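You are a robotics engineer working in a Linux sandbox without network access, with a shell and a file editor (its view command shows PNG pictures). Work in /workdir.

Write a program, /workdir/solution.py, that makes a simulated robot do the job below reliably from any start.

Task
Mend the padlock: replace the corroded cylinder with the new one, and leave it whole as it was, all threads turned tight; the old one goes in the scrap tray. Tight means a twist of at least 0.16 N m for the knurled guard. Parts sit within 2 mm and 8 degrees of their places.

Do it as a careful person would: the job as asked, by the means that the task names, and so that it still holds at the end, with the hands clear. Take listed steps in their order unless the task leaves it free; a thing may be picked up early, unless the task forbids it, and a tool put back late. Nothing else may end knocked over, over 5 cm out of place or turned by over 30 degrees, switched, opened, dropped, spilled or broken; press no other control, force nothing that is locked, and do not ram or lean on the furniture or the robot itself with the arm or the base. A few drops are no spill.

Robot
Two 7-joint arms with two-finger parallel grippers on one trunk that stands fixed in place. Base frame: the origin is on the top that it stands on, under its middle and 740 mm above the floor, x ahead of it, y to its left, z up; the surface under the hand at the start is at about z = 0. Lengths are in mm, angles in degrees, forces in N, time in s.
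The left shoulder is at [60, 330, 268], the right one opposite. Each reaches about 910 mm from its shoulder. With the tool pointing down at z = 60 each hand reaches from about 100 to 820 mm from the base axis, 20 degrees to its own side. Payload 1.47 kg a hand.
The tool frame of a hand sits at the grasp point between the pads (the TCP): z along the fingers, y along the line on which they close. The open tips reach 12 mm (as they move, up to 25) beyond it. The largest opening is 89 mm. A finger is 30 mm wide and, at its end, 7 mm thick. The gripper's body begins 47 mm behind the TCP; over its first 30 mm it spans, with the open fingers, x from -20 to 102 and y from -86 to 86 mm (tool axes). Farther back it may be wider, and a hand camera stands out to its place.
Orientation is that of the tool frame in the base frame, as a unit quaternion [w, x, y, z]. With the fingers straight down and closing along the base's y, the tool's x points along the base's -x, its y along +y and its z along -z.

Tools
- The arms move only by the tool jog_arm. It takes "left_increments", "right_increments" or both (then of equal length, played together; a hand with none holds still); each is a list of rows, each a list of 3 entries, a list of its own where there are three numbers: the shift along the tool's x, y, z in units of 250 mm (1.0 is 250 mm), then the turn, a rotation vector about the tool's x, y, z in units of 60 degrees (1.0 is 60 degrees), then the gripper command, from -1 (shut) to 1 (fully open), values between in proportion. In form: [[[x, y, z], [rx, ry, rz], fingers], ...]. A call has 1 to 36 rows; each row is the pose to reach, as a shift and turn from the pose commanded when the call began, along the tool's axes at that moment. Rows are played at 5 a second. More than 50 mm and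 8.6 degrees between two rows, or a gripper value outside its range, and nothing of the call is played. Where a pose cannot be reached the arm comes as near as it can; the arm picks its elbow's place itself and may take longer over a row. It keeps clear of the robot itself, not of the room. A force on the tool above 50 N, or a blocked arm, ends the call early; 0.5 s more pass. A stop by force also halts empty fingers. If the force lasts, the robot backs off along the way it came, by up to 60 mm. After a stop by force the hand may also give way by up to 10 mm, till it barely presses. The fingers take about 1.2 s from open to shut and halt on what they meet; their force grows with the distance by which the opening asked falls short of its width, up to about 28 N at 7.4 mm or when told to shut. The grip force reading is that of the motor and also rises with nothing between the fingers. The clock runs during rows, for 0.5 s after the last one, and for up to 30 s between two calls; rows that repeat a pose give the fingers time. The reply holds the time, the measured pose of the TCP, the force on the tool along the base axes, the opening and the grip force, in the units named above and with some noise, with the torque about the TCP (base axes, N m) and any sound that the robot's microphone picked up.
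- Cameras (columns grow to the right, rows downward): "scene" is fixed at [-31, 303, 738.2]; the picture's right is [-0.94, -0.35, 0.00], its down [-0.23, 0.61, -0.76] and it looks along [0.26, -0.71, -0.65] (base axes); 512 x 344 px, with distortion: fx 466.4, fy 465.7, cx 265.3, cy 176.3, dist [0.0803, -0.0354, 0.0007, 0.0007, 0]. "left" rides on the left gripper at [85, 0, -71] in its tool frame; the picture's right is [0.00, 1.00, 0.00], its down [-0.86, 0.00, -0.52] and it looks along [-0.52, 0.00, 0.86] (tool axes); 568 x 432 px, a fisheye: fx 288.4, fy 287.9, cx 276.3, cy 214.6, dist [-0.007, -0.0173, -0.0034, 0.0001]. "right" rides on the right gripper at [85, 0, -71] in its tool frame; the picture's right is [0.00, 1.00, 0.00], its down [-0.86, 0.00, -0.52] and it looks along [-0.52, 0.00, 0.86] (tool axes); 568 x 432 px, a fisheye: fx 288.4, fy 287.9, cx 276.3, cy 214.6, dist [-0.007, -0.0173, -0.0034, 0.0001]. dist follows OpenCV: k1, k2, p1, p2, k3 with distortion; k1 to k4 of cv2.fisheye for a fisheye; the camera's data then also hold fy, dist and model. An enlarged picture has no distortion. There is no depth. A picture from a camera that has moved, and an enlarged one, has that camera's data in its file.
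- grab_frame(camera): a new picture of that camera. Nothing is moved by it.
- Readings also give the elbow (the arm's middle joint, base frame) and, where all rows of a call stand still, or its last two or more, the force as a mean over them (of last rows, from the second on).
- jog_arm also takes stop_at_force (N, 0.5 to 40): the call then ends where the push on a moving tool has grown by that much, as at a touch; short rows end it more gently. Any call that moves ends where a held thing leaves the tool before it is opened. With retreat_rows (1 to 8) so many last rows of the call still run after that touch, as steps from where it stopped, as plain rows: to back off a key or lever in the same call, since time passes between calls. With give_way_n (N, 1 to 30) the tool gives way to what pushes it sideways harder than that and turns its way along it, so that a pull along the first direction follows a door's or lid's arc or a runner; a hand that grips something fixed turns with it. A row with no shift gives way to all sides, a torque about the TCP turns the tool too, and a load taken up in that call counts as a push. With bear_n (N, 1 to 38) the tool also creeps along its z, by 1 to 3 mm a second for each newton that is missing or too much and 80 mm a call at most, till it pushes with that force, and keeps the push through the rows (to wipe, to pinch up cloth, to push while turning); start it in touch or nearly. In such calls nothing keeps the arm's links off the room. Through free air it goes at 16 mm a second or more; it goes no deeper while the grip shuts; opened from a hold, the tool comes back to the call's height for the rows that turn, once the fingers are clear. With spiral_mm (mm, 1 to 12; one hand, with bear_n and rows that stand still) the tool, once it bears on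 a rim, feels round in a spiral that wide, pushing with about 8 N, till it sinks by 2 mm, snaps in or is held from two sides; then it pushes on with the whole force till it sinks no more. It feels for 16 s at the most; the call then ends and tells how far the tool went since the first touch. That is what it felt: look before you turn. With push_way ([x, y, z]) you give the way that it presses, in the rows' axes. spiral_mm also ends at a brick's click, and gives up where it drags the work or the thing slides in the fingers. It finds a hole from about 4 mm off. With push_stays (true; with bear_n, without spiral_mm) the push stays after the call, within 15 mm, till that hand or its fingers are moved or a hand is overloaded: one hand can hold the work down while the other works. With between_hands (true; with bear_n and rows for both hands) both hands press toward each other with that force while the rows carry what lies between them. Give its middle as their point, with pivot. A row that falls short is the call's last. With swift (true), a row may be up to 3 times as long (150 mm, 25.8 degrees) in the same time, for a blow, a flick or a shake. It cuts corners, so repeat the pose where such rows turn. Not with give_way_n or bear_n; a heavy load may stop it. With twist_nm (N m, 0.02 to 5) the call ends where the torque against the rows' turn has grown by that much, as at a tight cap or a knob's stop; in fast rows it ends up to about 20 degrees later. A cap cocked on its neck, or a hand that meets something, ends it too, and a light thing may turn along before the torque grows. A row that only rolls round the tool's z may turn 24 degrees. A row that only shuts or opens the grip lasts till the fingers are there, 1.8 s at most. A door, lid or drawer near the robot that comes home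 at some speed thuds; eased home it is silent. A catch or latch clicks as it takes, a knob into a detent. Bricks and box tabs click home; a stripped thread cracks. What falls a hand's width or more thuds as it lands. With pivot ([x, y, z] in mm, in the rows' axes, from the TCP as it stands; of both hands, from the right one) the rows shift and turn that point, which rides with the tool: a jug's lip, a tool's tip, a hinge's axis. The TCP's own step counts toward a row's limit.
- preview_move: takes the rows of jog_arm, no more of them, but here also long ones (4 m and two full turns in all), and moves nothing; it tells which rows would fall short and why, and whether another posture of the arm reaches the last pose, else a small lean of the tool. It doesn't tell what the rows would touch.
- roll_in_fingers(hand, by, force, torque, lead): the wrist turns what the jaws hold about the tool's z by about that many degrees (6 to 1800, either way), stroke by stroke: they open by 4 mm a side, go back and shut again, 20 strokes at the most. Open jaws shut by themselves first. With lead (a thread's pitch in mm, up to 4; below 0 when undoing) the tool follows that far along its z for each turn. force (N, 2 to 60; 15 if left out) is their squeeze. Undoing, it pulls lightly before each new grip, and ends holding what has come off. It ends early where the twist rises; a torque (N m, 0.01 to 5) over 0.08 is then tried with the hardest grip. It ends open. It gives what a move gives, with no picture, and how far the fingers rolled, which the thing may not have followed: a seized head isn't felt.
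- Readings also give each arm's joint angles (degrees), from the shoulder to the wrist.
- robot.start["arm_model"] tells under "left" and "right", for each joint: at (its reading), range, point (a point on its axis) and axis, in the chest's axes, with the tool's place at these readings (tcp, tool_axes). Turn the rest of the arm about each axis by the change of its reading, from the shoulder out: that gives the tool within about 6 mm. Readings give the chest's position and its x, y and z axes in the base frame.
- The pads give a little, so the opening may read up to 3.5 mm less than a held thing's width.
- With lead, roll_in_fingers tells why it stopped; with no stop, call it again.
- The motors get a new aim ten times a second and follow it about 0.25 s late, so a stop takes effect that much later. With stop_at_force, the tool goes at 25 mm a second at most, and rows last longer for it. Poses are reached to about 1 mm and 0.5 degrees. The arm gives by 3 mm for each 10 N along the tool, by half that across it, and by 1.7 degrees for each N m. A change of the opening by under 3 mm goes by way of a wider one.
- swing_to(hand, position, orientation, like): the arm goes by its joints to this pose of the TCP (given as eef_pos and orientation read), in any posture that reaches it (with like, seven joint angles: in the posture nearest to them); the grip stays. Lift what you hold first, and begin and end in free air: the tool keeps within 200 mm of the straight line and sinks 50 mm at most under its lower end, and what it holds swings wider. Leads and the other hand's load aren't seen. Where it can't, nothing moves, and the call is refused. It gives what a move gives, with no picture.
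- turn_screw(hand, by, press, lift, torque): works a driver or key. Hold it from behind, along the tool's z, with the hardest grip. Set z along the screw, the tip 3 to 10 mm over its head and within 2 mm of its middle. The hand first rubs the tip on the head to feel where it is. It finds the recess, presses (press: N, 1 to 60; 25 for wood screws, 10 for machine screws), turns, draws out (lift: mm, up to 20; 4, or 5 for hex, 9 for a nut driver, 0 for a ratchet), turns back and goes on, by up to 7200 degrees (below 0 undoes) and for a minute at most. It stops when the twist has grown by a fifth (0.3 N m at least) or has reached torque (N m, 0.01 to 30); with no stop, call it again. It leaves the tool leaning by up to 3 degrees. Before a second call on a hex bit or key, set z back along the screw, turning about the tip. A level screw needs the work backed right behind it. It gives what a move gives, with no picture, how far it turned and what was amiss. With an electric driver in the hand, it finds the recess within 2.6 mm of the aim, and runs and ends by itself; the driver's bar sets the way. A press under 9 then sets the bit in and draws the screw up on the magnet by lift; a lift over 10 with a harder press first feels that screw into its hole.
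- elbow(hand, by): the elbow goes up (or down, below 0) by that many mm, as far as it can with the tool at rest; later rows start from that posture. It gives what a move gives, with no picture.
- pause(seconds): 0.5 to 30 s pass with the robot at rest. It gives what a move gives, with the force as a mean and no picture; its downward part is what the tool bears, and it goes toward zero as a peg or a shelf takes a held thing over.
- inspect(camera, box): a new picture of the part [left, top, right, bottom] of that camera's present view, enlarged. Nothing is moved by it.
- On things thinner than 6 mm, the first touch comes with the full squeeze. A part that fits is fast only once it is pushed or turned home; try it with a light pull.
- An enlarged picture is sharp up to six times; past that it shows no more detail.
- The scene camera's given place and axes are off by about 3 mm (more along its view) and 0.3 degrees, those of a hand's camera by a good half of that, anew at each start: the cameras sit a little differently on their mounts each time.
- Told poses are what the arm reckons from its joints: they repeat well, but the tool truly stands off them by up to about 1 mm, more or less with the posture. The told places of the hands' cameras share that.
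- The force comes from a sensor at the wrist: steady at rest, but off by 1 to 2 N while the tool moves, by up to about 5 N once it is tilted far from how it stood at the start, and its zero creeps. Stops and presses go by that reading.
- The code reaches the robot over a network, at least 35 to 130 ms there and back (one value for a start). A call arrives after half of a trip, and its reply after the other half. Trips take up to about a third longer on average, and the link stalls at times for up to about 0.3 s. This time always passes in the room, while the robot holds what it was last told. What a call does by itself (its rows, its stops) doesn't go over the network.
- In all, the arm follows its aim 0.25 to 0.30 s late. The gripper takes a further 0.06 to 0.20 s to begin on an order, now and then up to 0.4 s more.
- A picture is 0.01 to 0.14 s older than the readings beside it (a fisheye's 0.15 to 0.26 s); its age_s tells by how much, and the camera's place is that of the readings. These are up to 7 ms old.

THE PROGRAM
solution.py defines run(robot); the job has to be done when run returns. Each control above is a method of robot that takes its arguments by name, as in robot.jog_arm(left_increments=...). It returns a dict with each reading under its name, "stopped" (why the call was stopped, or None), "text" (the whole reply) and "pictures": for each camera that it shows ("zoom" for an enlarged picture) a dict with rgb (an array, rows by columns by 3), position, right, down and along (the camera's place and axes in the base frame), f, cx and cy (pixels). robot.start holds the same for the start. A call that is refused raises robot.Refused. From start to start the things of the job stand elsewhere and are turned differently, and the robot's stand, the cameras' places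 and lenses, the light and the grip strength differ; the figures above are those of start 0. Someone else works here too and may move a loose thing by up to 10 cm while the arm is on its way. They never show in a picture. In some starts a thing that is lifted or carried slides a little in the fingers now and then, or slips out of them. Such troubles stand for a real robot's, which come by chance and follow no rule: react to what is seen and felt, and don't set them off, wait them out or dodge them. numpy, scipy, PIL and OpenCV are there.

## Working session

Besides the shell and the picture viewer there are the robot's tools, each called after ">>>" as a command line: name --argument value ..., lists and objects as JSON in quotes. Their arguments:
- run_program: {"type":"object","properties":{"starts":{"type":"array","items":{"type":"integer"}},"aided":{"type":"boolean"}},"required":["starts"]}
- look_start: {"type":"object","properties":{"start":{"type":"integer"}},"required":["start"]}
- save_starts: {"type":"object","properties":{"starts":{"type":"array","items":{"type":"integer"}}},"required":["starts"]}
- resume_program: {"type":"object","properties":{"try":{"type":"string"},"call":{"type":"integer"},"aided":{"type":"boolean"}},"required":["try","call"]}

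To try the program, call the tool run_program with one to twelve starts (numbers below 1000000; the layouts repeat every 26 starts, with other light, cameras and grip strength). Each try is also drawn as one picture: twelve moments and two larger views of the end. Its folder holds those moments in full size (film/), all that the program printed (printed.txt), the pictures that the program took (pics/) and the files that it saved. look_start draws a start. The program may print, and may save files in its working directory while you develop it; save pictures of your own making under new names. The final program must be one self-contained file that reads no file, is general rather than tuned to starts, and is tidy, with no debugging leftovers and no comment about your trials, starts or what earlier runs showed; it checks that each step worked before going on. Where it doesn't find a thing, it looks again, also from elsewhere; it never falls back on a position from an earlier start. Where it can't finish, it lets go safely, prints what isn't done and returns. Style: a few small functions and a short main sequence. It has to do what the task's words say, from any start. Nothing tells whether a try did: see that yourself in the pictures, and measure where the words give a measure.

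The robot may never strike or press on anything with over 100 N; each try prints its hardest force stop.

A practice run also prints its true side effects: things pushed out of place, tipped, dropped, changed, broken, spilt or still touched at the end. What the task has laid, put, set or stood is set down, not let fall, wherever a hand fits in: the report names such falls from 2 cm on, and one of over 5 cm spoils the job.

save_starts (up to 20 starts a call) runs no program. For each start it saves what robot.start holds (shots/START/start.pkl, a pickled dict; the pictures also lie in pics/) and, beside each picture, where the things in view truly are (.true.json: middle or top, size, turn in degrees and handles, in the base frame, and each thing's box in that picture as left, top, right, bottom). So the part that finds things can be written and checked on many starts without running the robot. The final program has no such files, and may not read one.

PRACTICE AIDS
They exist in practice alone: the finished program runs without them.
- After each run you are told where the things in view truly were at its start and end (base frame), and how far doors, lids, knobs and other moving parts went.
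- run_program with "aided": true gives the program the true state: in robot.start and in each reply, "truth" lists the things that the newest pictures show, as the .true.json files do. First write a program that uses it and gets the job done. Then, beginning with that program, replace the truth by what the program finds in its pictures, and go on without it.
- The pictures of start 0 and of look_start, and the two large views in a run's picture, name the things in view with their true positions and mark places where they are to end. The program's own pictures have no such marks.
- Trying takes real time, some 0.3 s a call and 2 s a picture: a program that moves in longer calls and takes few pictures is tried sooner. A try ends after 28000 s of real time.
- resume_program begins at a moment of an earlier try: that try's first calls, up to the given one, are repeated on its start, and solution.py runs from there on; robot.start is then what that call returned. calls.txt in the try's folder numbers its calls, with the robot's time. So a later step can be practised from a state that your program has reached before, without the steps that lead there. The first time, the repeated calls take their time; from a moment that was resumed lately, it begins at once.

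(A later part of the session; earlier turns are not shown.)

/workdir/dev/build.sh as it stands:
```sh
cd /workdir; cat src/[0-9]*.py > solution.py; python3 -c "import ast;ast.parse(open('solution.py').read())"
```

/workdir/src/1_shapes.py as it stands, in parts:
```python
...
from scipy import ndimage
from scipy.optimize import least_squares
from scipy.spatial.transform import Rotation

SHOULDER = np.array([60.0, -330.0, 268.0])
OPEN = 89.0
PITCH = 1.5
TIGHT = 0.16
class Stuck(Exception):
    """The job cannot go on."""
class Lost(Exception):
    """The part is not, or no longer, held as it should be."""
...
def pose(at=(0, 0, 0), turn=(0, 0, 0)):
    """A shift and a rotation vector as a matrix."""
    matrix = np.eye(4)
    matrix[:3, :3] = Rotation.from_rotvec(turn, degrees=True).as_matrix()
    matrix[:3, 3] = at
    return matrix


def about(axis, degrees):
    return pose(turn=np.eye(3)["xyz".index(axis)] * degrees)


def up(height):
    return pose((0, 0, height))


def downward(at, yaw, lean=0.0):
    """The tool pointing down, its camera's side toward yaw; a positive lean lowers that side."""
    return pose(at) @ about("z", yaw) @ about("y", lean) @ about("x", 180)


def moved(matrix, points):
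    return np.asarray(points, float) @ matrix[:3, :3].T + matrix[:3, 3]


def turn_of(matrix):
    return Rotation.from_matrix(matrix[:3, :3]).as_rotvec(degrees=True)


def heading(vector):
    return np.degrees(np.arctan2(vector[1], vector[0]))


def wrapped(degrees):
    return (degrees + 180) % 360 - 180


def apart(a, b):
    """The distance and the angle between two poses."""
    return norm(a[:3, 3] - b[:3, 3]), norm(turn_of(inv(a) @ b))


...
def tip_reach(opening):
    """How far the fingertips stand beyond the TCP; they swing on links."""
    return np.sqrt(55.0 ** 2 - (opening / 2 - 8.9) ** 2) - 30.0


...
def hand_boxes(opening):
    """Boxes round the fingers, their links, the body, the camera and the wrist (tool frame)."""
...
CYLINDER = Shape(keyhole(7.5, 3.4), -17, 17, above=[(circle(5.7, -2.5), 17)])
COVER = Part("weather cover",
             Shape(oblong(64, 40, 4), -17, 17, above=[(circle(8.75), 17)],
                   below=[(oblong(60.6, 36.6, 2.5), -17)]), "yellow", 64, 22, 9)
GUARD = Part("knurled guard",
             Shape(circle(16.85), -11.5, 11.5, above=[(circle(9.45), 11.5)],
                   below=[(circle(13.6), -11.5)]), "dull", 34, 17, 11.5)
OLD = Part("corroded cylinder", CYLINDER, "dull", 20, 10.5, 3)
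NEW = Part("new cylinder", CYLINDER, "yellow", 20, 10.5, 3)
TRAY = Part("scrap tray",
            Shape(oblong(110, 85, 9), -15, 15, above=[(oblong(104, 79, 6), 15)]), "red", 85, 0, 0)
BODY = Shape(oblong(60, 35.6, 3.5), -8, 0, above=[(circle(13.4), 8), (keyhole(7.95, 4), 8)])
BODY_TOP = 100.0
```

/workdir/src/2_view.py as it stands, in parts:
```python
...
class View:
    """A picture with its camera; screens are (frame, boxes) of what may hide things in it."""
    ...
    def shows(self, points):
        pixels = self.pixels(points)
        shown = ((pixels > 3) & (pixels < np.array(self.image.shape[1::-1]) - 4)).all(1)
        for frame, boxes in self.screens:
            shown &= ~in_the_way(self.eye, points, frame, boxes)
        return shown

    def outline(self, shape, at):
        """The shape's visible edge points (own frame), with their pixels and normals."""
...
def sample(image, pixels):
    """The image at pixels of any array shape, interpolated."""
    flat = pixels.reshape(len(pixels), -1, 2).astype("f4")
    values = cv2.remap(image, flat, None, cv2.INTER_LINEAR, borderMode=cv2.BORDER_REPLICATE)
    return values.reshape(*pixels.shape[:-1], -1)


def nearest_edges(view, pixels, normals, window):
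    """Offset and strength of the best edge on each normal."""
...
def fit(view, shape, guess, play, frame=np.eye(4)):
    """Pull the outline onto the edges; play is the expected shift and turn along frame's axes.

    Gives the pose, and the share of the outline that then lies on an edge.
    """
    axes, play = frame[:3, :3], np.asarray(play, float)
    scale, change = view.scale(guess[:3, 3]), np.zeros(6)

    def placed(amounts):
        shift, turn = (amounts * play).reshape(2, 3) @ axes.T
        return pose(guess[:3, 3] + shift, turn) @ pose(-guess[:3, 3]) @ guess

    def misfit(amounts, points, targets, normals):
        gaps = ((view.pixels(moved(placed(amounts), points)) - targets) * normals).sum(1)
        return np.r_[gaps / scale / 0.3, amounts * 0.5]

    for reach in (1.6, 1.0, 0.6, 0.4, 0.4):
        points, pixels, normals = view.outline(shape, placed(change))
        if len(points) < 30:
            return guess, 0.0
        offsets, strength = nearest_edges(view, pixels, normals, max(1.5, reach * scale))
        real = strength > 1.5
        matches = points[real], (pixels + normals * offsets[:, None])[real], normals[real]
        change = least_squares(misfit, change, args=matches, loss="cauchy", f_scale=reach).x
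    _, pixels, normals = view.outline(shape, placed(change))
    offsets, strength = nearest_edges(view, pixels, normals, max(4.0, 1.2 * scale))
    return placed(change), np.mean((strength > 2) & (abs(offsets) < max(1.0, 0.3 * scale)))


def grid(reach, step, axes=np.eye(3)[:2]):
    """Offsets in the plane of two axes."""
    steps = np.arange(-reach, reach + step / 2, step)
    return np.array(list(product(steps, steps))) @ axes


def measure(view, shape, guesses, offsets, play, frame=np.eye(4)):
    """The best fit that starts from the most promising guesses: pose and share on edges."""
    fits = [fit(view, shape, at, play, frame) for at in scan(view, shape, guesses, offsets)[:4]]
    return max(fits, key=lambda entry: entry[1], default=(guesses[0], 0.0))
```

```bash
cd /workdir; python3 - <<'E'
s=open('src/2_view.py').read()
a=s.index('    def misfit('); b=s.index('    _, pixels, normals = view.outline(shape, placed(change))\n    offsets, strength = nearest_edges(view, pixels, normals, max(4.0')
s=s[:a]+'''    for reach in (1.6, 1.2, 0.8, 0.6, 0.4, 0.4, 0.4):
        points, pixels, normals = view.outline(shape, placed(change))
        if len(points) < 30:
            return guess, 0.0
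        window = max(1.5, reach * scale)
        offsets, strength = nearest_edges(view, pixels, normals, window)
        nudged = [view.pixels(moved(placed(change + step), points)) for step in np.eye(6) / 100]
        slopes = 100 * ((nudged - pixels) * normals).sum(2)
        weights = (strength > 1.5) / (1 + (3 * offsets / window) ** 2) * 20 / len(points)
        weighted = slopes * weights / max(0.5, 0.1 * scale) ** 2
        change += np.linalg.solve(weighted @ slopes.T + np.eye(6), weighted @ offsets - change)
'''+s[b:]
open('src/2_view.py','w').write(s)
s=open('src/1_shapes.py').read().replace("from scipy.optimize import least_squares\n","")
open('src/1_shapes.py','w').write(s)
E
cat > src/3_arm.py <<'E'
# ---------------------------------------------------------------- the arm

def line(a, b, step=30.0):
    """Poses on the straight way from a to b, short enough to be rows."""
    distance, angle = apart(a, b)
    count = int(max(distance / step, angle / 7.5)) + 1
    turn = turn_of(b @ inv(a))
    return [pose(a[:3, 3] + (b - a)[:3, 3] * s, turn * s) @ pose(-a[:3, 3]) @ a
            for s in np.arange(1, count + 1) / count]


def polar(tool):
    """A tool pose as radius and bearing from the shoulder, height, wrist roll and lean."""
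    out = tool[:3, 3] - SHOULDER
    roll = wrapped(heading(tool[:3, 1]) + 90 - heading(out))
    return np.array([norm(out[:2]), heading(out), tool[2, 3], roll,
                     -np.degrees(np.arcsin(tool[2, 0]))])


def from_polar(radius, bearing, height, roll=0.0, lean=0.0):
    at = moved(about("z", bearing), [radius, 0, height]) + [*SHOULDER[:2], 0]
    return downward(at, bearing + roll, lean)


def arc(a, b):
    """Poses on the way from a to b that leads round the arm's own column."""
    start, end = polar(a), polar(b)
    radial, bearing, rise, roll, lean = end - start
    length = norm([radial, np.radians(bearing) * max(start[0], end[0]), rise])
    count = int(max(length / 30, norm([bearing + roll, lean]) / 7)) + 1
    return [from_polar(*start + (end - start) * k / count) for k in range(1, count)] + [b]


def wrist_room(tool):
    """How far the wrist stays from the shoulder; the elbow cannot fold much under 125 mm."""
    out = moved(tool, [0, 0, -247]) - SHOULDER
    along = out @ tool[:3, 2]
    return np.hypot(along, norm(out - along * tool[:3, 2]) - 76)


def swing(robot, hand, tool, **options):
    x, y, z, w = Rotation.from_matrix(tool[:3, :3]).as_quat().tolist()
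    return robot.swing_to(hand=hand, position=tool[:3, 3].tolist(), orientation=[w, x, y, z],
                          **options)


class Arm:
    """The right arm: its readings, its moves, its camera and the part that it holds."""

    def __init__(self, robot):
        self.robot = robot
        self.opening, self.camera_offset = OPEN, np.zeros(3)
        self.part = self.hold = None
        self.note(robot.start)

    def note(self, reply):
        w, x, y, z = reply["right_orientation"]
        self.at = pose(reply["right_eef_pos"], Rotation.from_quat([x, y, z, w]).as_rotvec(True))
        self.force = np.array(reply.get("right_mean force", reply["right_ft_force"]))
        self.twist = reply["right_ft_torque"][2]
        self.width, self.stopped = reply["right_grip_width"], reply["stopped"]
        self.time = reply["time_s"]  # DEV

    def rows(self, poses):
        fingers = float(np.clip(2 * self.opening / OPEN - 1, -1, 1))
        steps = [inv(self.at) @ tool for tool in poses]
        return [[(step[:3, 3] / 250).tolist(), (turn_of(step) / 60).tolist(), fingers]
                for step in steps]

    def jog(self, poses, **options):
        """Pass through the poses; tells whether the end was reached without a stop."""
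        for first in range(0, len(poses), 20):
            self.note(self.robot.jog_arm(right_increments=self.rows(poses[first:first + 20]),
                                         **options))
            if self.stopped:
                log(self, "stop:", self.stopped[:110])  # DEV
            if self.part and self.width < self.part.width * 0.6:
                raise Lost(f"the {self.part.name} slipped out")
            if self.stopped:
                return False
        return True

    def go(self, tool, step=30.0, **options):
        return self.jog(line(self.at, tool, step), **options)

    def settle(self, tool):
        """Take up what the joints lag behind their aim."""
        for _ in range(4):
            distance, angle = apart(self.at, tool)
            if distance < 0.35 and angle < 0.35:
                break
            self.go(pose(0.4 * (self.at - tool)[:3, 3]) @ tool)

    def fingers(self, opening):
        self.opening = opening
        self.jog([self.at])

    def release(self, opening):
        self.part = self.hold = None
        self.fingers(min(opening, OPEN))

    def reaches(self, poses):
        rows = self.rows(poses[::-1][::len(poses) // 30 + 1][::-1])
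        try:
            return "fall short" not in self.robot.preview_move(right_increments=rows)["text"]
        except self.robot.Refused:
            return False

    def view(self, picture):
        offset = self.at[:3, :3] @ self.camera_offset
        return View(picture, offset, [(self.at, hand_boxes(self.width)[4:])])

    def look(self):
        self.lens = self.robot.grab_frame(camera="right")["pictures"]["right"]
        return self.view(self.lens)

    def zoom(self, point, radius):
        """An enlarged picture of a ball round the point."""
        mount = self.at @ pose((85, 0, -71), (0, -31.2, 0))
        lens = dict(self.lens, position=mount[:3, 3], right=mount[:3, 1], down=-mount[:3, 0],
                    along=mount[:3, 2])
        half = max(40, lens["f"] * radius / norm(point - mount[:3, 3]))
        size = np.array(lens["rgb"].shape[1::-1])
        middle = np.clip(View(lens, 0).pixels(point), 0, size)
        box = np.r_[np.maximum(middle - half, 0), np.minimum(middle + half, size)].astype(int)
        return self.view(self.robot.inspect(camera="right", box=box.tolist())["pictures"]["zoom"])

    def calibrate(self):
        """Find how the camera sits on its mount, from where it sees the open fingers."""
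        view = self.zoom(self.at[:3, 3], 57)
        view.screens = []
        guesses = [pose(depth * view.axes[2]) @ self.at for depth in (-4, 0, 4)]
        seen, share = measure(view, Fingers, guesses, grid(5, 0.5, view.axes[:2]),
                              [3, 3, 3, 0, 0, 0], self.at)
        if share > 0.8:
            self.camera_offset -= (inv(self.at) @ seen)[:3, 3]
        log(self, "camera", self.camera_offset, share)  # DEV
        return share > 0.8


def log(arm, *words):  # DEV
    np.set_printoptions(suppress=True, precision=2, linewidth=200)  # DEV
    words = [f"{w[:3, 3]}{(turn_of(w) if w[2, 2] > 0 else turn_of(w @ about('x', 180))).round(1)}" if getattr(w, "shape", 0) == (4, 4) else round(w, 2) if isinstance(w, float) else w for w in words]  # DEV
    print(f"{arm.time:.0f}", *words)  # DEV
# DEV
# DEV
E
cat > src/4_bench.py <<'E'
# ---------------------------------------------------------------- the bench

CELL = 3.0
CELLS = np.dstack(np.meshgrid(np.arange(-60, 520, CELL), np.arange(-780, 30, CELL), [0],
                              indexing="ij"))
NEAR = norm(CELLS[..., :2] - [200, -330], axis=2) < 220


def colours(view, height):
    """Masks over the cells, seen at this height: bare table, yellow and red."""
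    points = CELLS + [0, 0, height]
    rgb = np.log(sample(view.image, view.pixels(points)) ** 2 / 256 + 6)
    tint = rgb[..., [0, 2]] - rgb[..., 1:2]
    shown = view.shows(points.reshape(-1, 3)).reshape(NEAR.shape)
    counts, *bins = np.histogram2d(*tint[NEAR & shown].T, bins=100, range=[[-1, 1]] * 2)
    peak = np.unravel_index(ndimage.gaussian_filter(counts, 1.5).argmax(), counts.shape)
    red, blue = np.moveaxis(tint - [bins[0][peak[0]] + 0.01, bins[1][peak[1]] + 0.01], 2, 0)
    return {"table": shown & (abs(red + blue) < 0.17) & (abs(red - blue) < 0.22),
            "yellow": shown & (red - blue > 0.6) & (blue < -0.2) & (red < 0.85),
            "red": shown & (red > 0.7) & (blue > -0.15)}


def block(frame, length, width, height):
    """Points that fill a block standing on the table under frame."""
    sides = [np.linspace(-size / 2, size / 2, int(size / 8) + 2) for size in (length, width)]
    points = list(product(*sides, np.linspace(0, height, int(height / 10) + 2)))
    return moved(up(-frame[2, 3]) @ frame, points)


def within(frame, length, width):
    """The cells under a rectangle."""
    local = abs(moved(inv(frame), CELLS))
    return (local[..., 0] < length / 2) & (local[..., 1] < width / 2)


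class Bench:
    """A map of the table from several views: what is free, and how high the rest may stand."""

    def __init__(self, views):
        self.views = views
        self.free = np.any([colours(view, 0)["table"] for view in views], axis=0)
        self.free |= ~ndimage.binary_opening(~self.free, np.ones((2, 2)))
        self.room = ndimage.distance_transform_edt(self.free) * CELL
        raised = [colours(view, 17) for view in views]
        self.votes = {name: sum(masks[name].astype(int) for masks in raised)
                      for name in ("yellow", "red")}
        self.leaflet = self.find_leaflet()
        self.heights = np.where(self.leaflet > 0, 1.4 * self.leaflet, 36.0 * ~self.free)
        self.obstacles = np.zeros((0, 3))

    def find_leaflet(self):
        """How far each cell lies behind the foot of the leaning leaflets."""
        x = CELLS[..., 0]
        behind = np.cumsum(self.free[::-1], axis=0)[::-1] == 0
        board = behind & (x > 250) & (self.votes["yellow"] + self.votes["red"] == 0)
        foot = np.where(board & self.free.any(0), x, x.max()).min(0)
        return np.maximum(x - ndimage.median_filter(foot, 9) + CELL, 0)

    def blobs(self, part):
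        """Middles of the patches that could be this part."""
        if part.colour == "dull":
            mask = ~self.free & (self.votes["yellow"] + self.votes["red"] < 2)
            mask &= ndimage.distance_transform_edt(~self.free) * CELL > part.width / 5
        else:
            mask = (self.votes[part.colour] > 0) & ~self.free
        labels, count = ndimage.label(mask & (self.leaflet == 0))
        patches = [CELLS[labels == k + 1] for k in range(count)]
        area = np.prod((part.shape.high - part.shape.low)[:2]) / CELL ** 2
        return [patch.mean(0) for patch in patches if area / 6 < len(patch) < area * 5]

    def set_obstacles(self, body, spared=False):
        """Points on all that the hand must not meet, but for the spared cells."""
        heights = np.where(spared, 0, self.heights)
        solids = [block(pose(SHOULDER), 70, 70, 330)]
        if body is not None:
            heights[within(body, 122, 72)] = 0
            solids += [block(body, *size) for size in
                       ((112, 62, 7), (82, 50, 66), (64, 40, 100), (30, 30, 124))]
        tops = np.dstack([CELLS[..., :2], np.minimum(heights, 270)])[::2, ::2]
        tops = tops[tops[..., 2] > 0]
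        self.obstacles = np.vstack([tops, tops[tops[:, 2] == 36] - [0, 0, 18], *solids])

    def clearance(self, tool, opening, load=()):
        """The least distance from the hand, and the boxes of its load, to an obstacle."""
        points = self.obstacles[self.obstacles[:, 2] > tool[2, 3] - 90]
        points = moved(inv(tool), points[norm(points[:, :2] - tool[:2, 3], axis=1) < 230])
        boxes = np.array([*hand_boxes(opening), *load])[:, :, None]
        gaps = np.maximum(np.maximum(boxes[:, 0] - points, points - boxes[:, 1]), 0)
        return np.sqrt((gaps ** 2).sum(2).min(initial=1600.0))


def over_table(tool, opening):
    """The height of the hand's lowest corner."""
    corners = [corner for box in hand_boxes(opening) for corner in product(*box.T)]
    return moved(tool, corners)[:, 2].min()


E
cat > src/5_moves.py <<'E'
# ---------------------------------------------------------------- finding and carrying

RESTING = [3, 3, 0.7, 0.15, 0.15, 8]
HELD = [2, 0.3, 2, 0.5, 4, 3]


class Job:
    """What is known so far."""

    def __init__(self, robot):
        self.arm = Arm(robot)
        self.bench = self.body = None
        self.places = {}


def load_boxes(arm):
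    if not arm.part:
        return []
    corners = moved(arm.hold, arm.part.shape.corners)
    return [[corners.min(0), corners.max(0)]]


def route(job, goal, beyond=()):
    """The lowest clear way up, round and down to the goal, if the arm can go it and beyond."""
    arm = job.arm
    low = max(arm.at[2, 3], goal[2, 3])
    for height in [low] + [z for z in (110, 150, 185, 230, 280, 330) if z > low + 10]:
        start, end = (up(height - tool[2, 3]) @ tool for tool in (arm.at, goal))
        across = arc(start, end)
        if job.bench and any(job.bench.clearance(tool, arm.width, load_boxes(arm)) < 12
                             for tool in across):
            continue
        way = line(arm.at, start) + across + line(end, goal)
        if arm.reaches(way + list(beyond)):
            return way
    return None


def travel(job, goal, way=None):
    way = way or route(job, goal)
    if not way:
        raise Stuck("no clear way for the arm")
    if not job.arm.jog(way) or apart(job.arm.at, goal)[0] > 4:
        job.arm.go(goal)
    log(job.arm, "travelled", job.arm.at, apart(job.arm.at, goal)[0], len(way))  # DEV
    if apart(job.arm.at, goal)[0] > 4:
        raise Stuck("the arm did not get to its goal")


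def survey(job, bearings=(-50, 0, 50)):
    """Map the table from above, from several sides."""
    arm, views = job.arm, []
    for bearing in sorted(bearings, reverse=bool(polar(arm.at)[1] > 0)):
        travel(job, from_polar(200, bearing, 330))
        views.append(arm.look())
    job.bench = Bench(views)
    job.bench.set_obstacles(job.body)


def stances(part):
    """The ways in which the part can rest on the table, about its middle."""
    span = {COVER.name: 180, TRAY.name: 180, GUARD.name: 10}.get(part.name, 360)
    step = 12 if part.shape is CYLINDER else 5
    return [pose((0, 0, part.shape.high[2]), (0, 0, yaw)) for yaw in range(0, span, step)]


def see(arm, part, guesses, reach, play=RESTING):
    """Measure a resting part from where the hand is; None if it is not there."""
    view = arm.zoom(guesses[0][:3, 3], norm(part.shape.high) + reach)
    at, share = measure(view, part.shape, guesses, grid(reach, 1.0), play)
    log(arm, "see", part.name, at, share)  # DEV
    return at if share > 0.55 else None


def find(job, part):
    """Look for a part on the table, nearest to its last place first."""
    for bearings in ((-50, 0, 50), (-85, -25, 25, 80)):
        survey(job, bearings)
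        last = job.places.get(part.name, job.body)[:3, 3]
        for spot in sorted(job.bench.blobs(part), key=lambda spot: norm(spot - last))[:5]:
            bearing = np.clip(heading(spot - SHOULDER), -85, 85)
            travel(job, from_polar(200, bearing, 280))
            at = see(job.arm, part, [pose(spot) @ stance for stance in stances(part)], 12)
            if at is not None:
                job.places[part.name] = at
                return at
    raise Stuck(f"the {part.name} was not found")


def twins(part, at):
    """The poses that look the same as this one."""
    step = {COVER.name: 180, GUARD.name: 15}.get(part.name, 360)
    return [at @ about("z", yaw) for yaw in range(0, 360, step)]


def plain_grip(part):
    """The tool's pose in the part's frame for fitting it: upright, closing along its x."""
    return downward((0, 0, part.shape.high[2] - part.bite + tip_reach(part.width)), 90)


def span(part, at, tool):
    """The part's least and greatest y in the tool frame."""
    across = moved(inv(tool) @ at, part.shape.corners)[:, 1]
    return across.min(), across.max()


def grips(part, at):
    """Tool poses to take a standing part by, each with a cost that is 0 for the plain grip."""
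    for twin in twins(part, at):
        yield 0, twin @ plain_grip(part)
    turns = {COVER.name: (0, 90, 180, 270), GUARD.name: range(0, 360, 30)}.get(
        part.name, [base + off for base in (0, 90, 180, 270) for off in (0, -14, 14)])
    for turn, lean in product(turns, (0, -15, 15, -30, 30)):
        tips = max(2 * part.shape.high[2] - part.bite - 5, 3 + 15 * abs(np.sin(np.radians(lean))))
        tool = downward((*at[:2, 3], tips), heading(at[:3, 0]) + 90 + turn, lean)
        low, high = span(part, at, tool)
        tool = tool @ pose((0, (low + high) / 2, -tip_reach(high - low)))
        yield 10 + abs(lean) / 6 + 4 * (turn % 90 > 0), tool


def strain(job, tool, opening):
    """How awkward a pose near the table is; infinite where it will not do."""
    clearance = min(job.bench.clearance(up(z) @ tool, opening) for z in (0, 25))
    room, roll = wrist_room(tool), abs(polar(tool)[3])
    if clearance < 4 or room < 85 or roll > 165 or over_table(tool, opening) < 1.5:
        return np.inf
    return max(0, 16 - clearance) * 1.5 + max(0, 140 - room) / 5 + max(0, roll - 45) / 20


def approach(job, options, rise):
    """Go to hover over the cheapest of the (cost, tool pose) options that the arm can reach."""
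    options = sorted((option for option in options if option[0] < np.inf), key=lambda o: o[0])
    for cost, tool in options[:40]:
        way = route(job, up(rise) @ tool, [up(rise / 2) @ tool, tool])
        log(job.arm, "option", cost, tool, polar(tool), wrist_room(tool), bool(way))  # DEV
        if way:
            travel(job, up(rise) @ tool, way)
            return tool
    raise Stuck("no pose that the arm can reach")


def grasp(arm, part, at, tool):
    """Go down over the part with the fingers already open, and shut them on it."""
    low, high = span(part, at, tool)
    arm.go(up(part.bite + 14) @ tool)
    if not arm.go(tool, 5, stop_at_force=5):
        arm.go(up(30) @ arm.at)
        raise Lost(f"the fingers met something on the way to the {part.name}")
    arm.settle(tool)
    arm.fingers(0)
    log(arm, "grasp", part.name, arm.at, arm.width, high - low, arm.force)  # DEV
    if abs(arm.width - (high - low)) > 3.5:
        arm.release(high - low + 20)
        arm.go(up(50) @ arm.at)
        raise Lost(f"the fingers missed the {part.name}")
    arm.part, arm.hold = part, inv(arm.at) @ at
    arm.hold[1, 3] -= sum(span(part, at, arm.at)) / 2


def check_hold(arm):
    """Measure how the part now sits in the fingers."""
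    part, at = arm.part, arm.at @ arm.hold
    view = arm.zoom(at[:3, 3], norm(part.shape.high) + 8)
    seen, share = fit(view, part.shape, at, HELD, arm.at)
    if share < 0.7:
        guesses = [arm.at @ pose(arm.hold[:3, 3], (0, tip, 0)) @ pose(-arm.hold[:3, 3]) @ arm.hold
                   for tip in range(-30, 31, 3)]
        seen, share = max((seen, share), measure(view, part.shape, guesses,
                          grid(12, 0.8, arm.at[:3, [0, 2]].T), HELD, arm.at), key=lambda f: f[1])
    log(arm, "hold", part.name, inv(arm.at) @ seen, "change", inv(arm.at @ arm.hold) @ seen, share, arm.width)  # DEV
    if share > 0.5:
        arm.hold = inv(arm.at) @ seen
    return share > 0.5


def pick_up(job, part):
    """Find the part on the table and lift it; tells whether it is held by the plain grip."""
    arm, at = job.arm, find(job, part)
    size = part.shape.high - part.shape.low
    job.bench.set_obstacles(job.body, within(at, size[0] + 26, size[1] + 26))
    arm.fingers(min(part.width + 20, OPEN))
    tool = approach(job, [(cost + strain(job, tool, arm.opening), tool)
                          for cost, tool in grips(part, at)], 50)
    seen = see(arm, part, [at], 4)
    if seen is None:
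        raise Lost(f"the {part.name} is no longer where it was")
    if part is GUARD:
        seen[:3, :3] = at[:3, :3]
    grasp(arm, part, seen, pose(seen[:3, 3]) @ about("z", heading(seen[:3, 0]) - heading(at[:3, 0]))
          @ pose(-at[:3, 3]) @ tool)
    arm.go(up(25) @ arm.at)
    check_hold(arm)
    for twin in twins(part, arm.hold):
        distance, angle = apart(twin @ plain_grip(part), np.eye(4))
        if distance < 3 and angle < 9:
            arm.hold = twin
            return True
    return False


def set_down(arm, at):
    """From just above, lower the held part to this pose till it is borne, and let go."""
    check_hold(arm)
    tool, part = at @ inv(arm.hold), arm.part
    arm.go(up(7) @ tool)
    touched = not arm.go(up(-8) @ tool, 1.5, stop_at_force=2.5)
    log(arm, "set down", part.name, arm.at @ arm.hold, touched)  # DEV
    if not touched:
        raise Stuck(f"nothing bears the {part.name}")
    arm.release(arm.width + 14)
    arm.go(up(50) @ arm.at)


def stand_aside(job):
    """Stand the held part on free table, where the plain grip can take it again."""
    arm, bench, part = job.arm, job.bench, job.arm.part
    out = CELLS - SHOULDER
    merit = np.minimum(bench.room, 80) - norm(CELLS - job.body[:3, 3], axis=2) / 12
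    merit[(bench.room < part.width / 2 + 18) | (norm(out[..., :2], axis=2) < 205)] = -np.inf
    options = []
    for index in np.argsort(-merit[::6, ::6], axis=None)[:40]:
        spot, worth = CELLS[::6, ::6].reshape(-1, 3)[index], merit[::6, ::6].flat[index]
        for roll in (0, -45, 45, -90, 90):
            at = pose(spot + [0, 0, part.shape.high[2]], (0, 0, heading(spot - SHOULDER) + roll - 90))
            tools = (at @ inv(arm.hold), at @ plain_grip(part))
            cost = sum(strain(job, tool, min(part.width + 20, OPEN)) for tool in tools)
            options.append((cost - worth / 3 + abs(roll) / 45, tools[0]))
    job.places[part.name] = approach(job, options, 25) @ arm.hold
    set_down(arm, job.places[part.name])


def fetch(job, part):
    """Take the part from the table by the plain grip, standing it elsewhere first if need be."""
    for _ in range(4):
        if pick_up(job, part):
            return
        stand_aside(job)
    raise Stuck(f"no good grip on the {part.name}")


E
cat > src/6_steps.py <<'E'
# ---------------------------------------------------------------- work on the padlock

STROKE = 40.0


def seat(job, part):
    return job.body @ up(part.seat)


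def find_padlock(job):
    """The padlock is where the views agree on yellow at the cover's height."""
    arm, height = job.arm, BODY_TOP + COVER.seat
    for bearings in ((-50, 0, 50), (-75, -25, 25, 75)):
        survey(job, bearings)
        mask = np.all([colours(view, height + 17)["yellow"] for view in job.bench.views], axis=0)
        labels, count = ndimage.label(mask & (job.bench.leaflet == 0))
        for label in sorted(range(1, count + 1), key=lambda k: -np.sum(labels == k))[:3]:
            spot = CELLS[labels == label].mean(0) + [0, 0, height]
            travel(job, downward(spot + [0, 0, 90], 0))
            at = see(arm, COVER, [pose(spot, (0, 0, yaw)) for yaw in range(-180, 0, 5)], 8,
                     [3, 3, 2, 0.15, 0.15, 8])
            if at is not None:
                job.body = pose(at[:3, 3], (0, 0, heading(at[:3, 0]))) @ up(-COVER.seat)
                job.bench.set_obstacles(job.body)
                return
    raise Stuck("the padlock was not found")


def see_seated(job, part, rise=0.0):
    """Measure the part on the padlock from where the hand is; None if it is not there."""
    at = see(job.arm, part, [up(rise) @ seat(job, part)], 3, [2, 2, 1.5, 0.3, 0.3, 2])
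    return at if at is None else pose(at[:3, 3], (0, 0, heading(job.body[:3, 0])))


def hover(job, part, rise=45.0, roll=0.0):
    travel(job, seat(job, part) @ up(rise) @ about("z", roll) @ plain_grip(part))


def take_seated(job, part):
    arm = job.arm
    arm.fingers(min(part.width + 20, OPEN))
    hover(job, part)
    at = see_seated(job, part)
    at = seat(job, part) if at is None else at
    grasp(arm, part, at, at @ plain_grip(part))
    draw_off(job)


def draw_off(job):
    arm = job.arm
    if not arm.go(up(34) @ arm.at, 4, stop_at_force=6):
        raise Stuck(f"the {arm.part.name} does not come off")
    arm.go(up(20) @ arm.at)
    check_hold(arm)


def stroke_ends(job, rise):
    """The tool poses on the guard at both ends of a stroke, each measured from its own side."""
    ends = []
    for roll in (STROKE, -STROKE):
        hover(job, GUARD, 35, roll)
        at = see_seated(job, GUARD, rise)
        if at is None:
            raise Stuck("the knurled guard is not seen on the padlock")
        ends.append(at @ about("z", roll) @ plain_grip(GUARD))
    return ends


def unscrew_guard(job):
    arm = job.arm
    arm.fingers(GUARD.width + 12)
    end, start = stroke_ends(job, 0)
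    lead = PITCH * 2 * STROKE / 360
    arm.go(start, 10, stop_at_force=8)
    for count in range(40):
        arm.go(up(count * lead) @ start)
        arm.fingers(0)
        arm.go(up((count + 1) * lead) @ end)
        log(arm, "undo", count, arm.at, arm.force, arm.twist, arm.width)  # DEV
        if count * lead > 3.5 and comes_free(arm):
            break
        arm.fingers(GUARD.width + 8)
    else:
        raise Stuck("the knurled guard does not come off its thread")
    arm.part, arm.hold = GUARD, inv(plain_grip(GUARD))
    draw_off(job)


def comes_free(arm):
    """A light pull on what the fingers hold."""
    before = arm.at
    arm.jog([before] * 3)
    rest = arm.force[2]
    for _ in range(3):
        arm.jog([up(0.8) @ arm.at] * 3)
        log(arm, "pull", arm.at[2, 3] - before[2, 3], arm.force[2] - rest)  # DEV
        if rest - arm.force[2] > 1.5:
            arm.go(before)
            return False
    return True


def scrap(job, tray):
    """Stand the held cylinder on the floor of the tray."""
    arm = job.arm
    for _ in range(4):
        job.bench.set_obstacles(job.body, within(tray, 126, 101))
        job.bench.obstacles = np.vstack([job.bench.obstacles, moved(tray, TRAY.shape.top[0][::3])])
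        options = []
        for x, y, roll, lean in product((0, -22, 22), (0, -12, 12), (0, -45, 45), (0, -15, -30)):
            spot = moved(tray, (x, y, 6))
            at = pose(spot, (0, 0, heading(spot - SHOULDER) + roll - 90)) @ about("x", -lean)
            tool = at @ inv(arm.hold)
            options.append((strain(job, tool, OLD.width + 14) + abs(lean) / 2 + abs(x) / 20, tool))
        at = approach(job, options, 60) @ arm.hold
        seen = see(arm, TRAY, [tray], 5)
        if seen is not None:
            set_down(arm, at)
            return
        tray = find(job, TRAY)
    raise Stuck("the scrap tray does not stay in place")


def see_body(job):
    """Measure the padlock's top past the held part."""
    arm = job.arm
    view = arm.zoom(job.body[:3, 3], 42)
    view.screens.append((arm.at, load_boxes(arm)))
    at, share = measure(view, BODY, [job.body], grid(2, 0.5), [1, 1, 1, 0.15, 0.15, 1.5])
    log(arm, "body", at, share)  # DEV
    if share > 0.4:
        job.body = pose(at[:3, 3], (0, 0, heading(at[:3, 0])))


def mount(job, entry, home):
    """Lower the held part onto the padlock, from entry to within home mm of its seat."""
    arm, part = job.arm, job.arm.part
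    for _ in range(3):
        travel(job, up(entry + 40) @ seat(job, part) @ inv(arm.hold))
        check_hold(arm)
        see_body(job)
        arm.go(up(entry + 4) @ seat(job, part) @ inv(arm.hold))
        check_hold(arm)
        goal = seat(job, part) @ inv(arm.hold)
        arm.settle(up(entry + 3) @ goal)
        for _ in range(3):
            arm.go(up(-2 - (arm.at - goal)[2, 3]) @ arm.at, 2, stop_at_force=3)
            log(arm, "mount", part.name, (arm.at - goal)[:3, 3], arm.force)  # DEV
            if (arm.at - goal)[2, 3] > home:
                arm.jog([arm.at] * 3, bear_n=5, spiral_mm=3)
                log(arm, "spiral", part.name, (arm.at - goal)[:3, 3], arm.force)  # DEV
            if (arm.at - goal)[2, 3] < home:
                arm.release(part.width + 12)
                return
        arm.go(up(entry + 40) @ goal)
    raise Stuck(f"the {part.name} does not go on")


def screw_guard(job):
    arm = job.arm
    start, end = stroke_ends(job, 6)
    lead = PITCH * 2 * STROKE / 360
    arm.go(start, 10, stop_at_force=8)
    for count in range(40):
        arm.go(up(-count * lead) @ start)
        arm.fingers(GUARD.width - 4)
        rest = arm.twist
        free = arm.go(up(-(count + 1) * lead) @ end, twist_nm=0.07)
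        log(arm, "do", count, arm.at, arm.force, arm.twist, arm.width)  # DEV
        if not free:
            break
        arm.fingers(GUARD.width + 8)
    arm.fingers(0)
    for _ in range(12):
        arm.jog([about_tool(arm.at, 1.0)] * 3)
        log(arm, "tighten", arm.at, arm.force, arm.twist - rest)  # DEV
        if arm.twist - rest > TIGHT + 0.07:
            break
    arm.release(GUARD.width + 12)
    hover(job, GUARD)
    see_seated(job, GUARD)


def about_tool(tool, degrees):
    return tool @ about("z", degrees)


def get_ready(job):
    arm, robot = job.arm, job.arm.robot
    swing(robot, "left", downward((330, 150, 420), 180))
    arm.note(swing(robot, "right", from_polar(200, 0, 330), like=[0, -56, 0, 142, 0, 90, 0]))
    arm.look()
    for bearing in (0, -30, 30):
        travel(job, from_polar(200, bearing, 330))
        if arm.calibrate():
            break


def run(robot):
    job = Job(robot)
    try:
        get_ready(job)
        find_padlock(job)
        take_seated(job, COVER)
        stand_aside(job)
        survey(job)
        unscrew_guard(job)
        stand_aside(job)
        tray = find(job, TRAY)
        take_seated(job, OLD)
        scrap(job, tray)
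        fetch(job, NEW)
        mount(job, 22, 2)
        hover(job, NEW)
        see_seated(job, NEW)
        fetch(job, GUARD)
        mount(job, 8, 7.2)
        screw_guard(job)
        fetch(job, COVER)
        mount(job, 31, 1.5)
        hover(job, COVER)
        see_seated(job, COVER)
        print("done")
    except (Stuck, Lost) as why:
        log(job.arm, "Not done:", why)
        job.arm.look()
        robot.grab_frame(camera="scene")
E
sh dev/build.sh; python3 dev/t1.py | grep -B1 cyl; cat > dev/t2.py <<'E'
import sys,pickle,time; sys.path.insert(0,'.')
from solution import *
ims=[]
for s in (7,8,11,19):
    out,T=pickle.load(open(f'runs/010_start{s}/data.pkl','rb'))
    v=View(out[1]['pic'],0); t0=time.time(); b=Bench([v]); m=colours(v,0)
    im=sample(v.picture['rgb'],v.pixels(CELLS)).copy(); im2=im.copy()
    im2[m['table']]=(0,200,0); im2[m['yellow']]=(255,255,0); im2[m['red']]=(255,0,255); im2[b.leaflet>0]//=2
    ims.append(np.vstack([im[::-1,::-1],im2[::-1,::-1]])); print(time.time()-t0,b.blobs(NEW),b.blobs(TRAY))
cv2.imwrite('dev/a.png',cv2.resize(np.hstack(ims)[...,::-1],None,fx=1.4,fy=1.4))
E
python3 dev/t2.py
```

```text
[161.0, -261.0, 17.0] -104.0
    cyl [ 160.4  -260.65   15.94] [  -0.      0.02 -105.23] 0.84 0.11
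--
[250.0, -301.0, 17.0] -63.0
    cyl [ 249.13 -300.95   16.39] [ -0.02   0.03 -63.24] 0.88 0.11
--
[108.0, -243.0, 17.0] 16.0
    cyl [ 107.79 -242.14   16.49] [-0.   -0.01 15.21] 0.67 0.1
--
[63.0, -205.0, 17.0] 80.0
    cyl [  61.59 -204.55   16.15] [ 0.01  0.04 79.76] 0.92 0.11
0.03201746940612793 [array([ 161.625, -264.   ,    0.   ]), array([ 356.11764706, -111.88235294,    0.        ])] [array([ 238.68209607, -559.72663755,    0.        ])]
0.030623912811279297 [array([ 246.09090909, -298.27272727,    0.        ]), array([ 364.5, -211.5,    0. ])] [array([ 182.19394513, -503.98580889,    0.        ])]
0.029544830322265625 [] [array([ 253.2767624 , -434.38642298,    0.        ])]
0.030489206314086914 [array([  61.73076923, -203.53846154,    0.        ])] [array([ 186.61962617, -441.04485981,    0.        ])]
```

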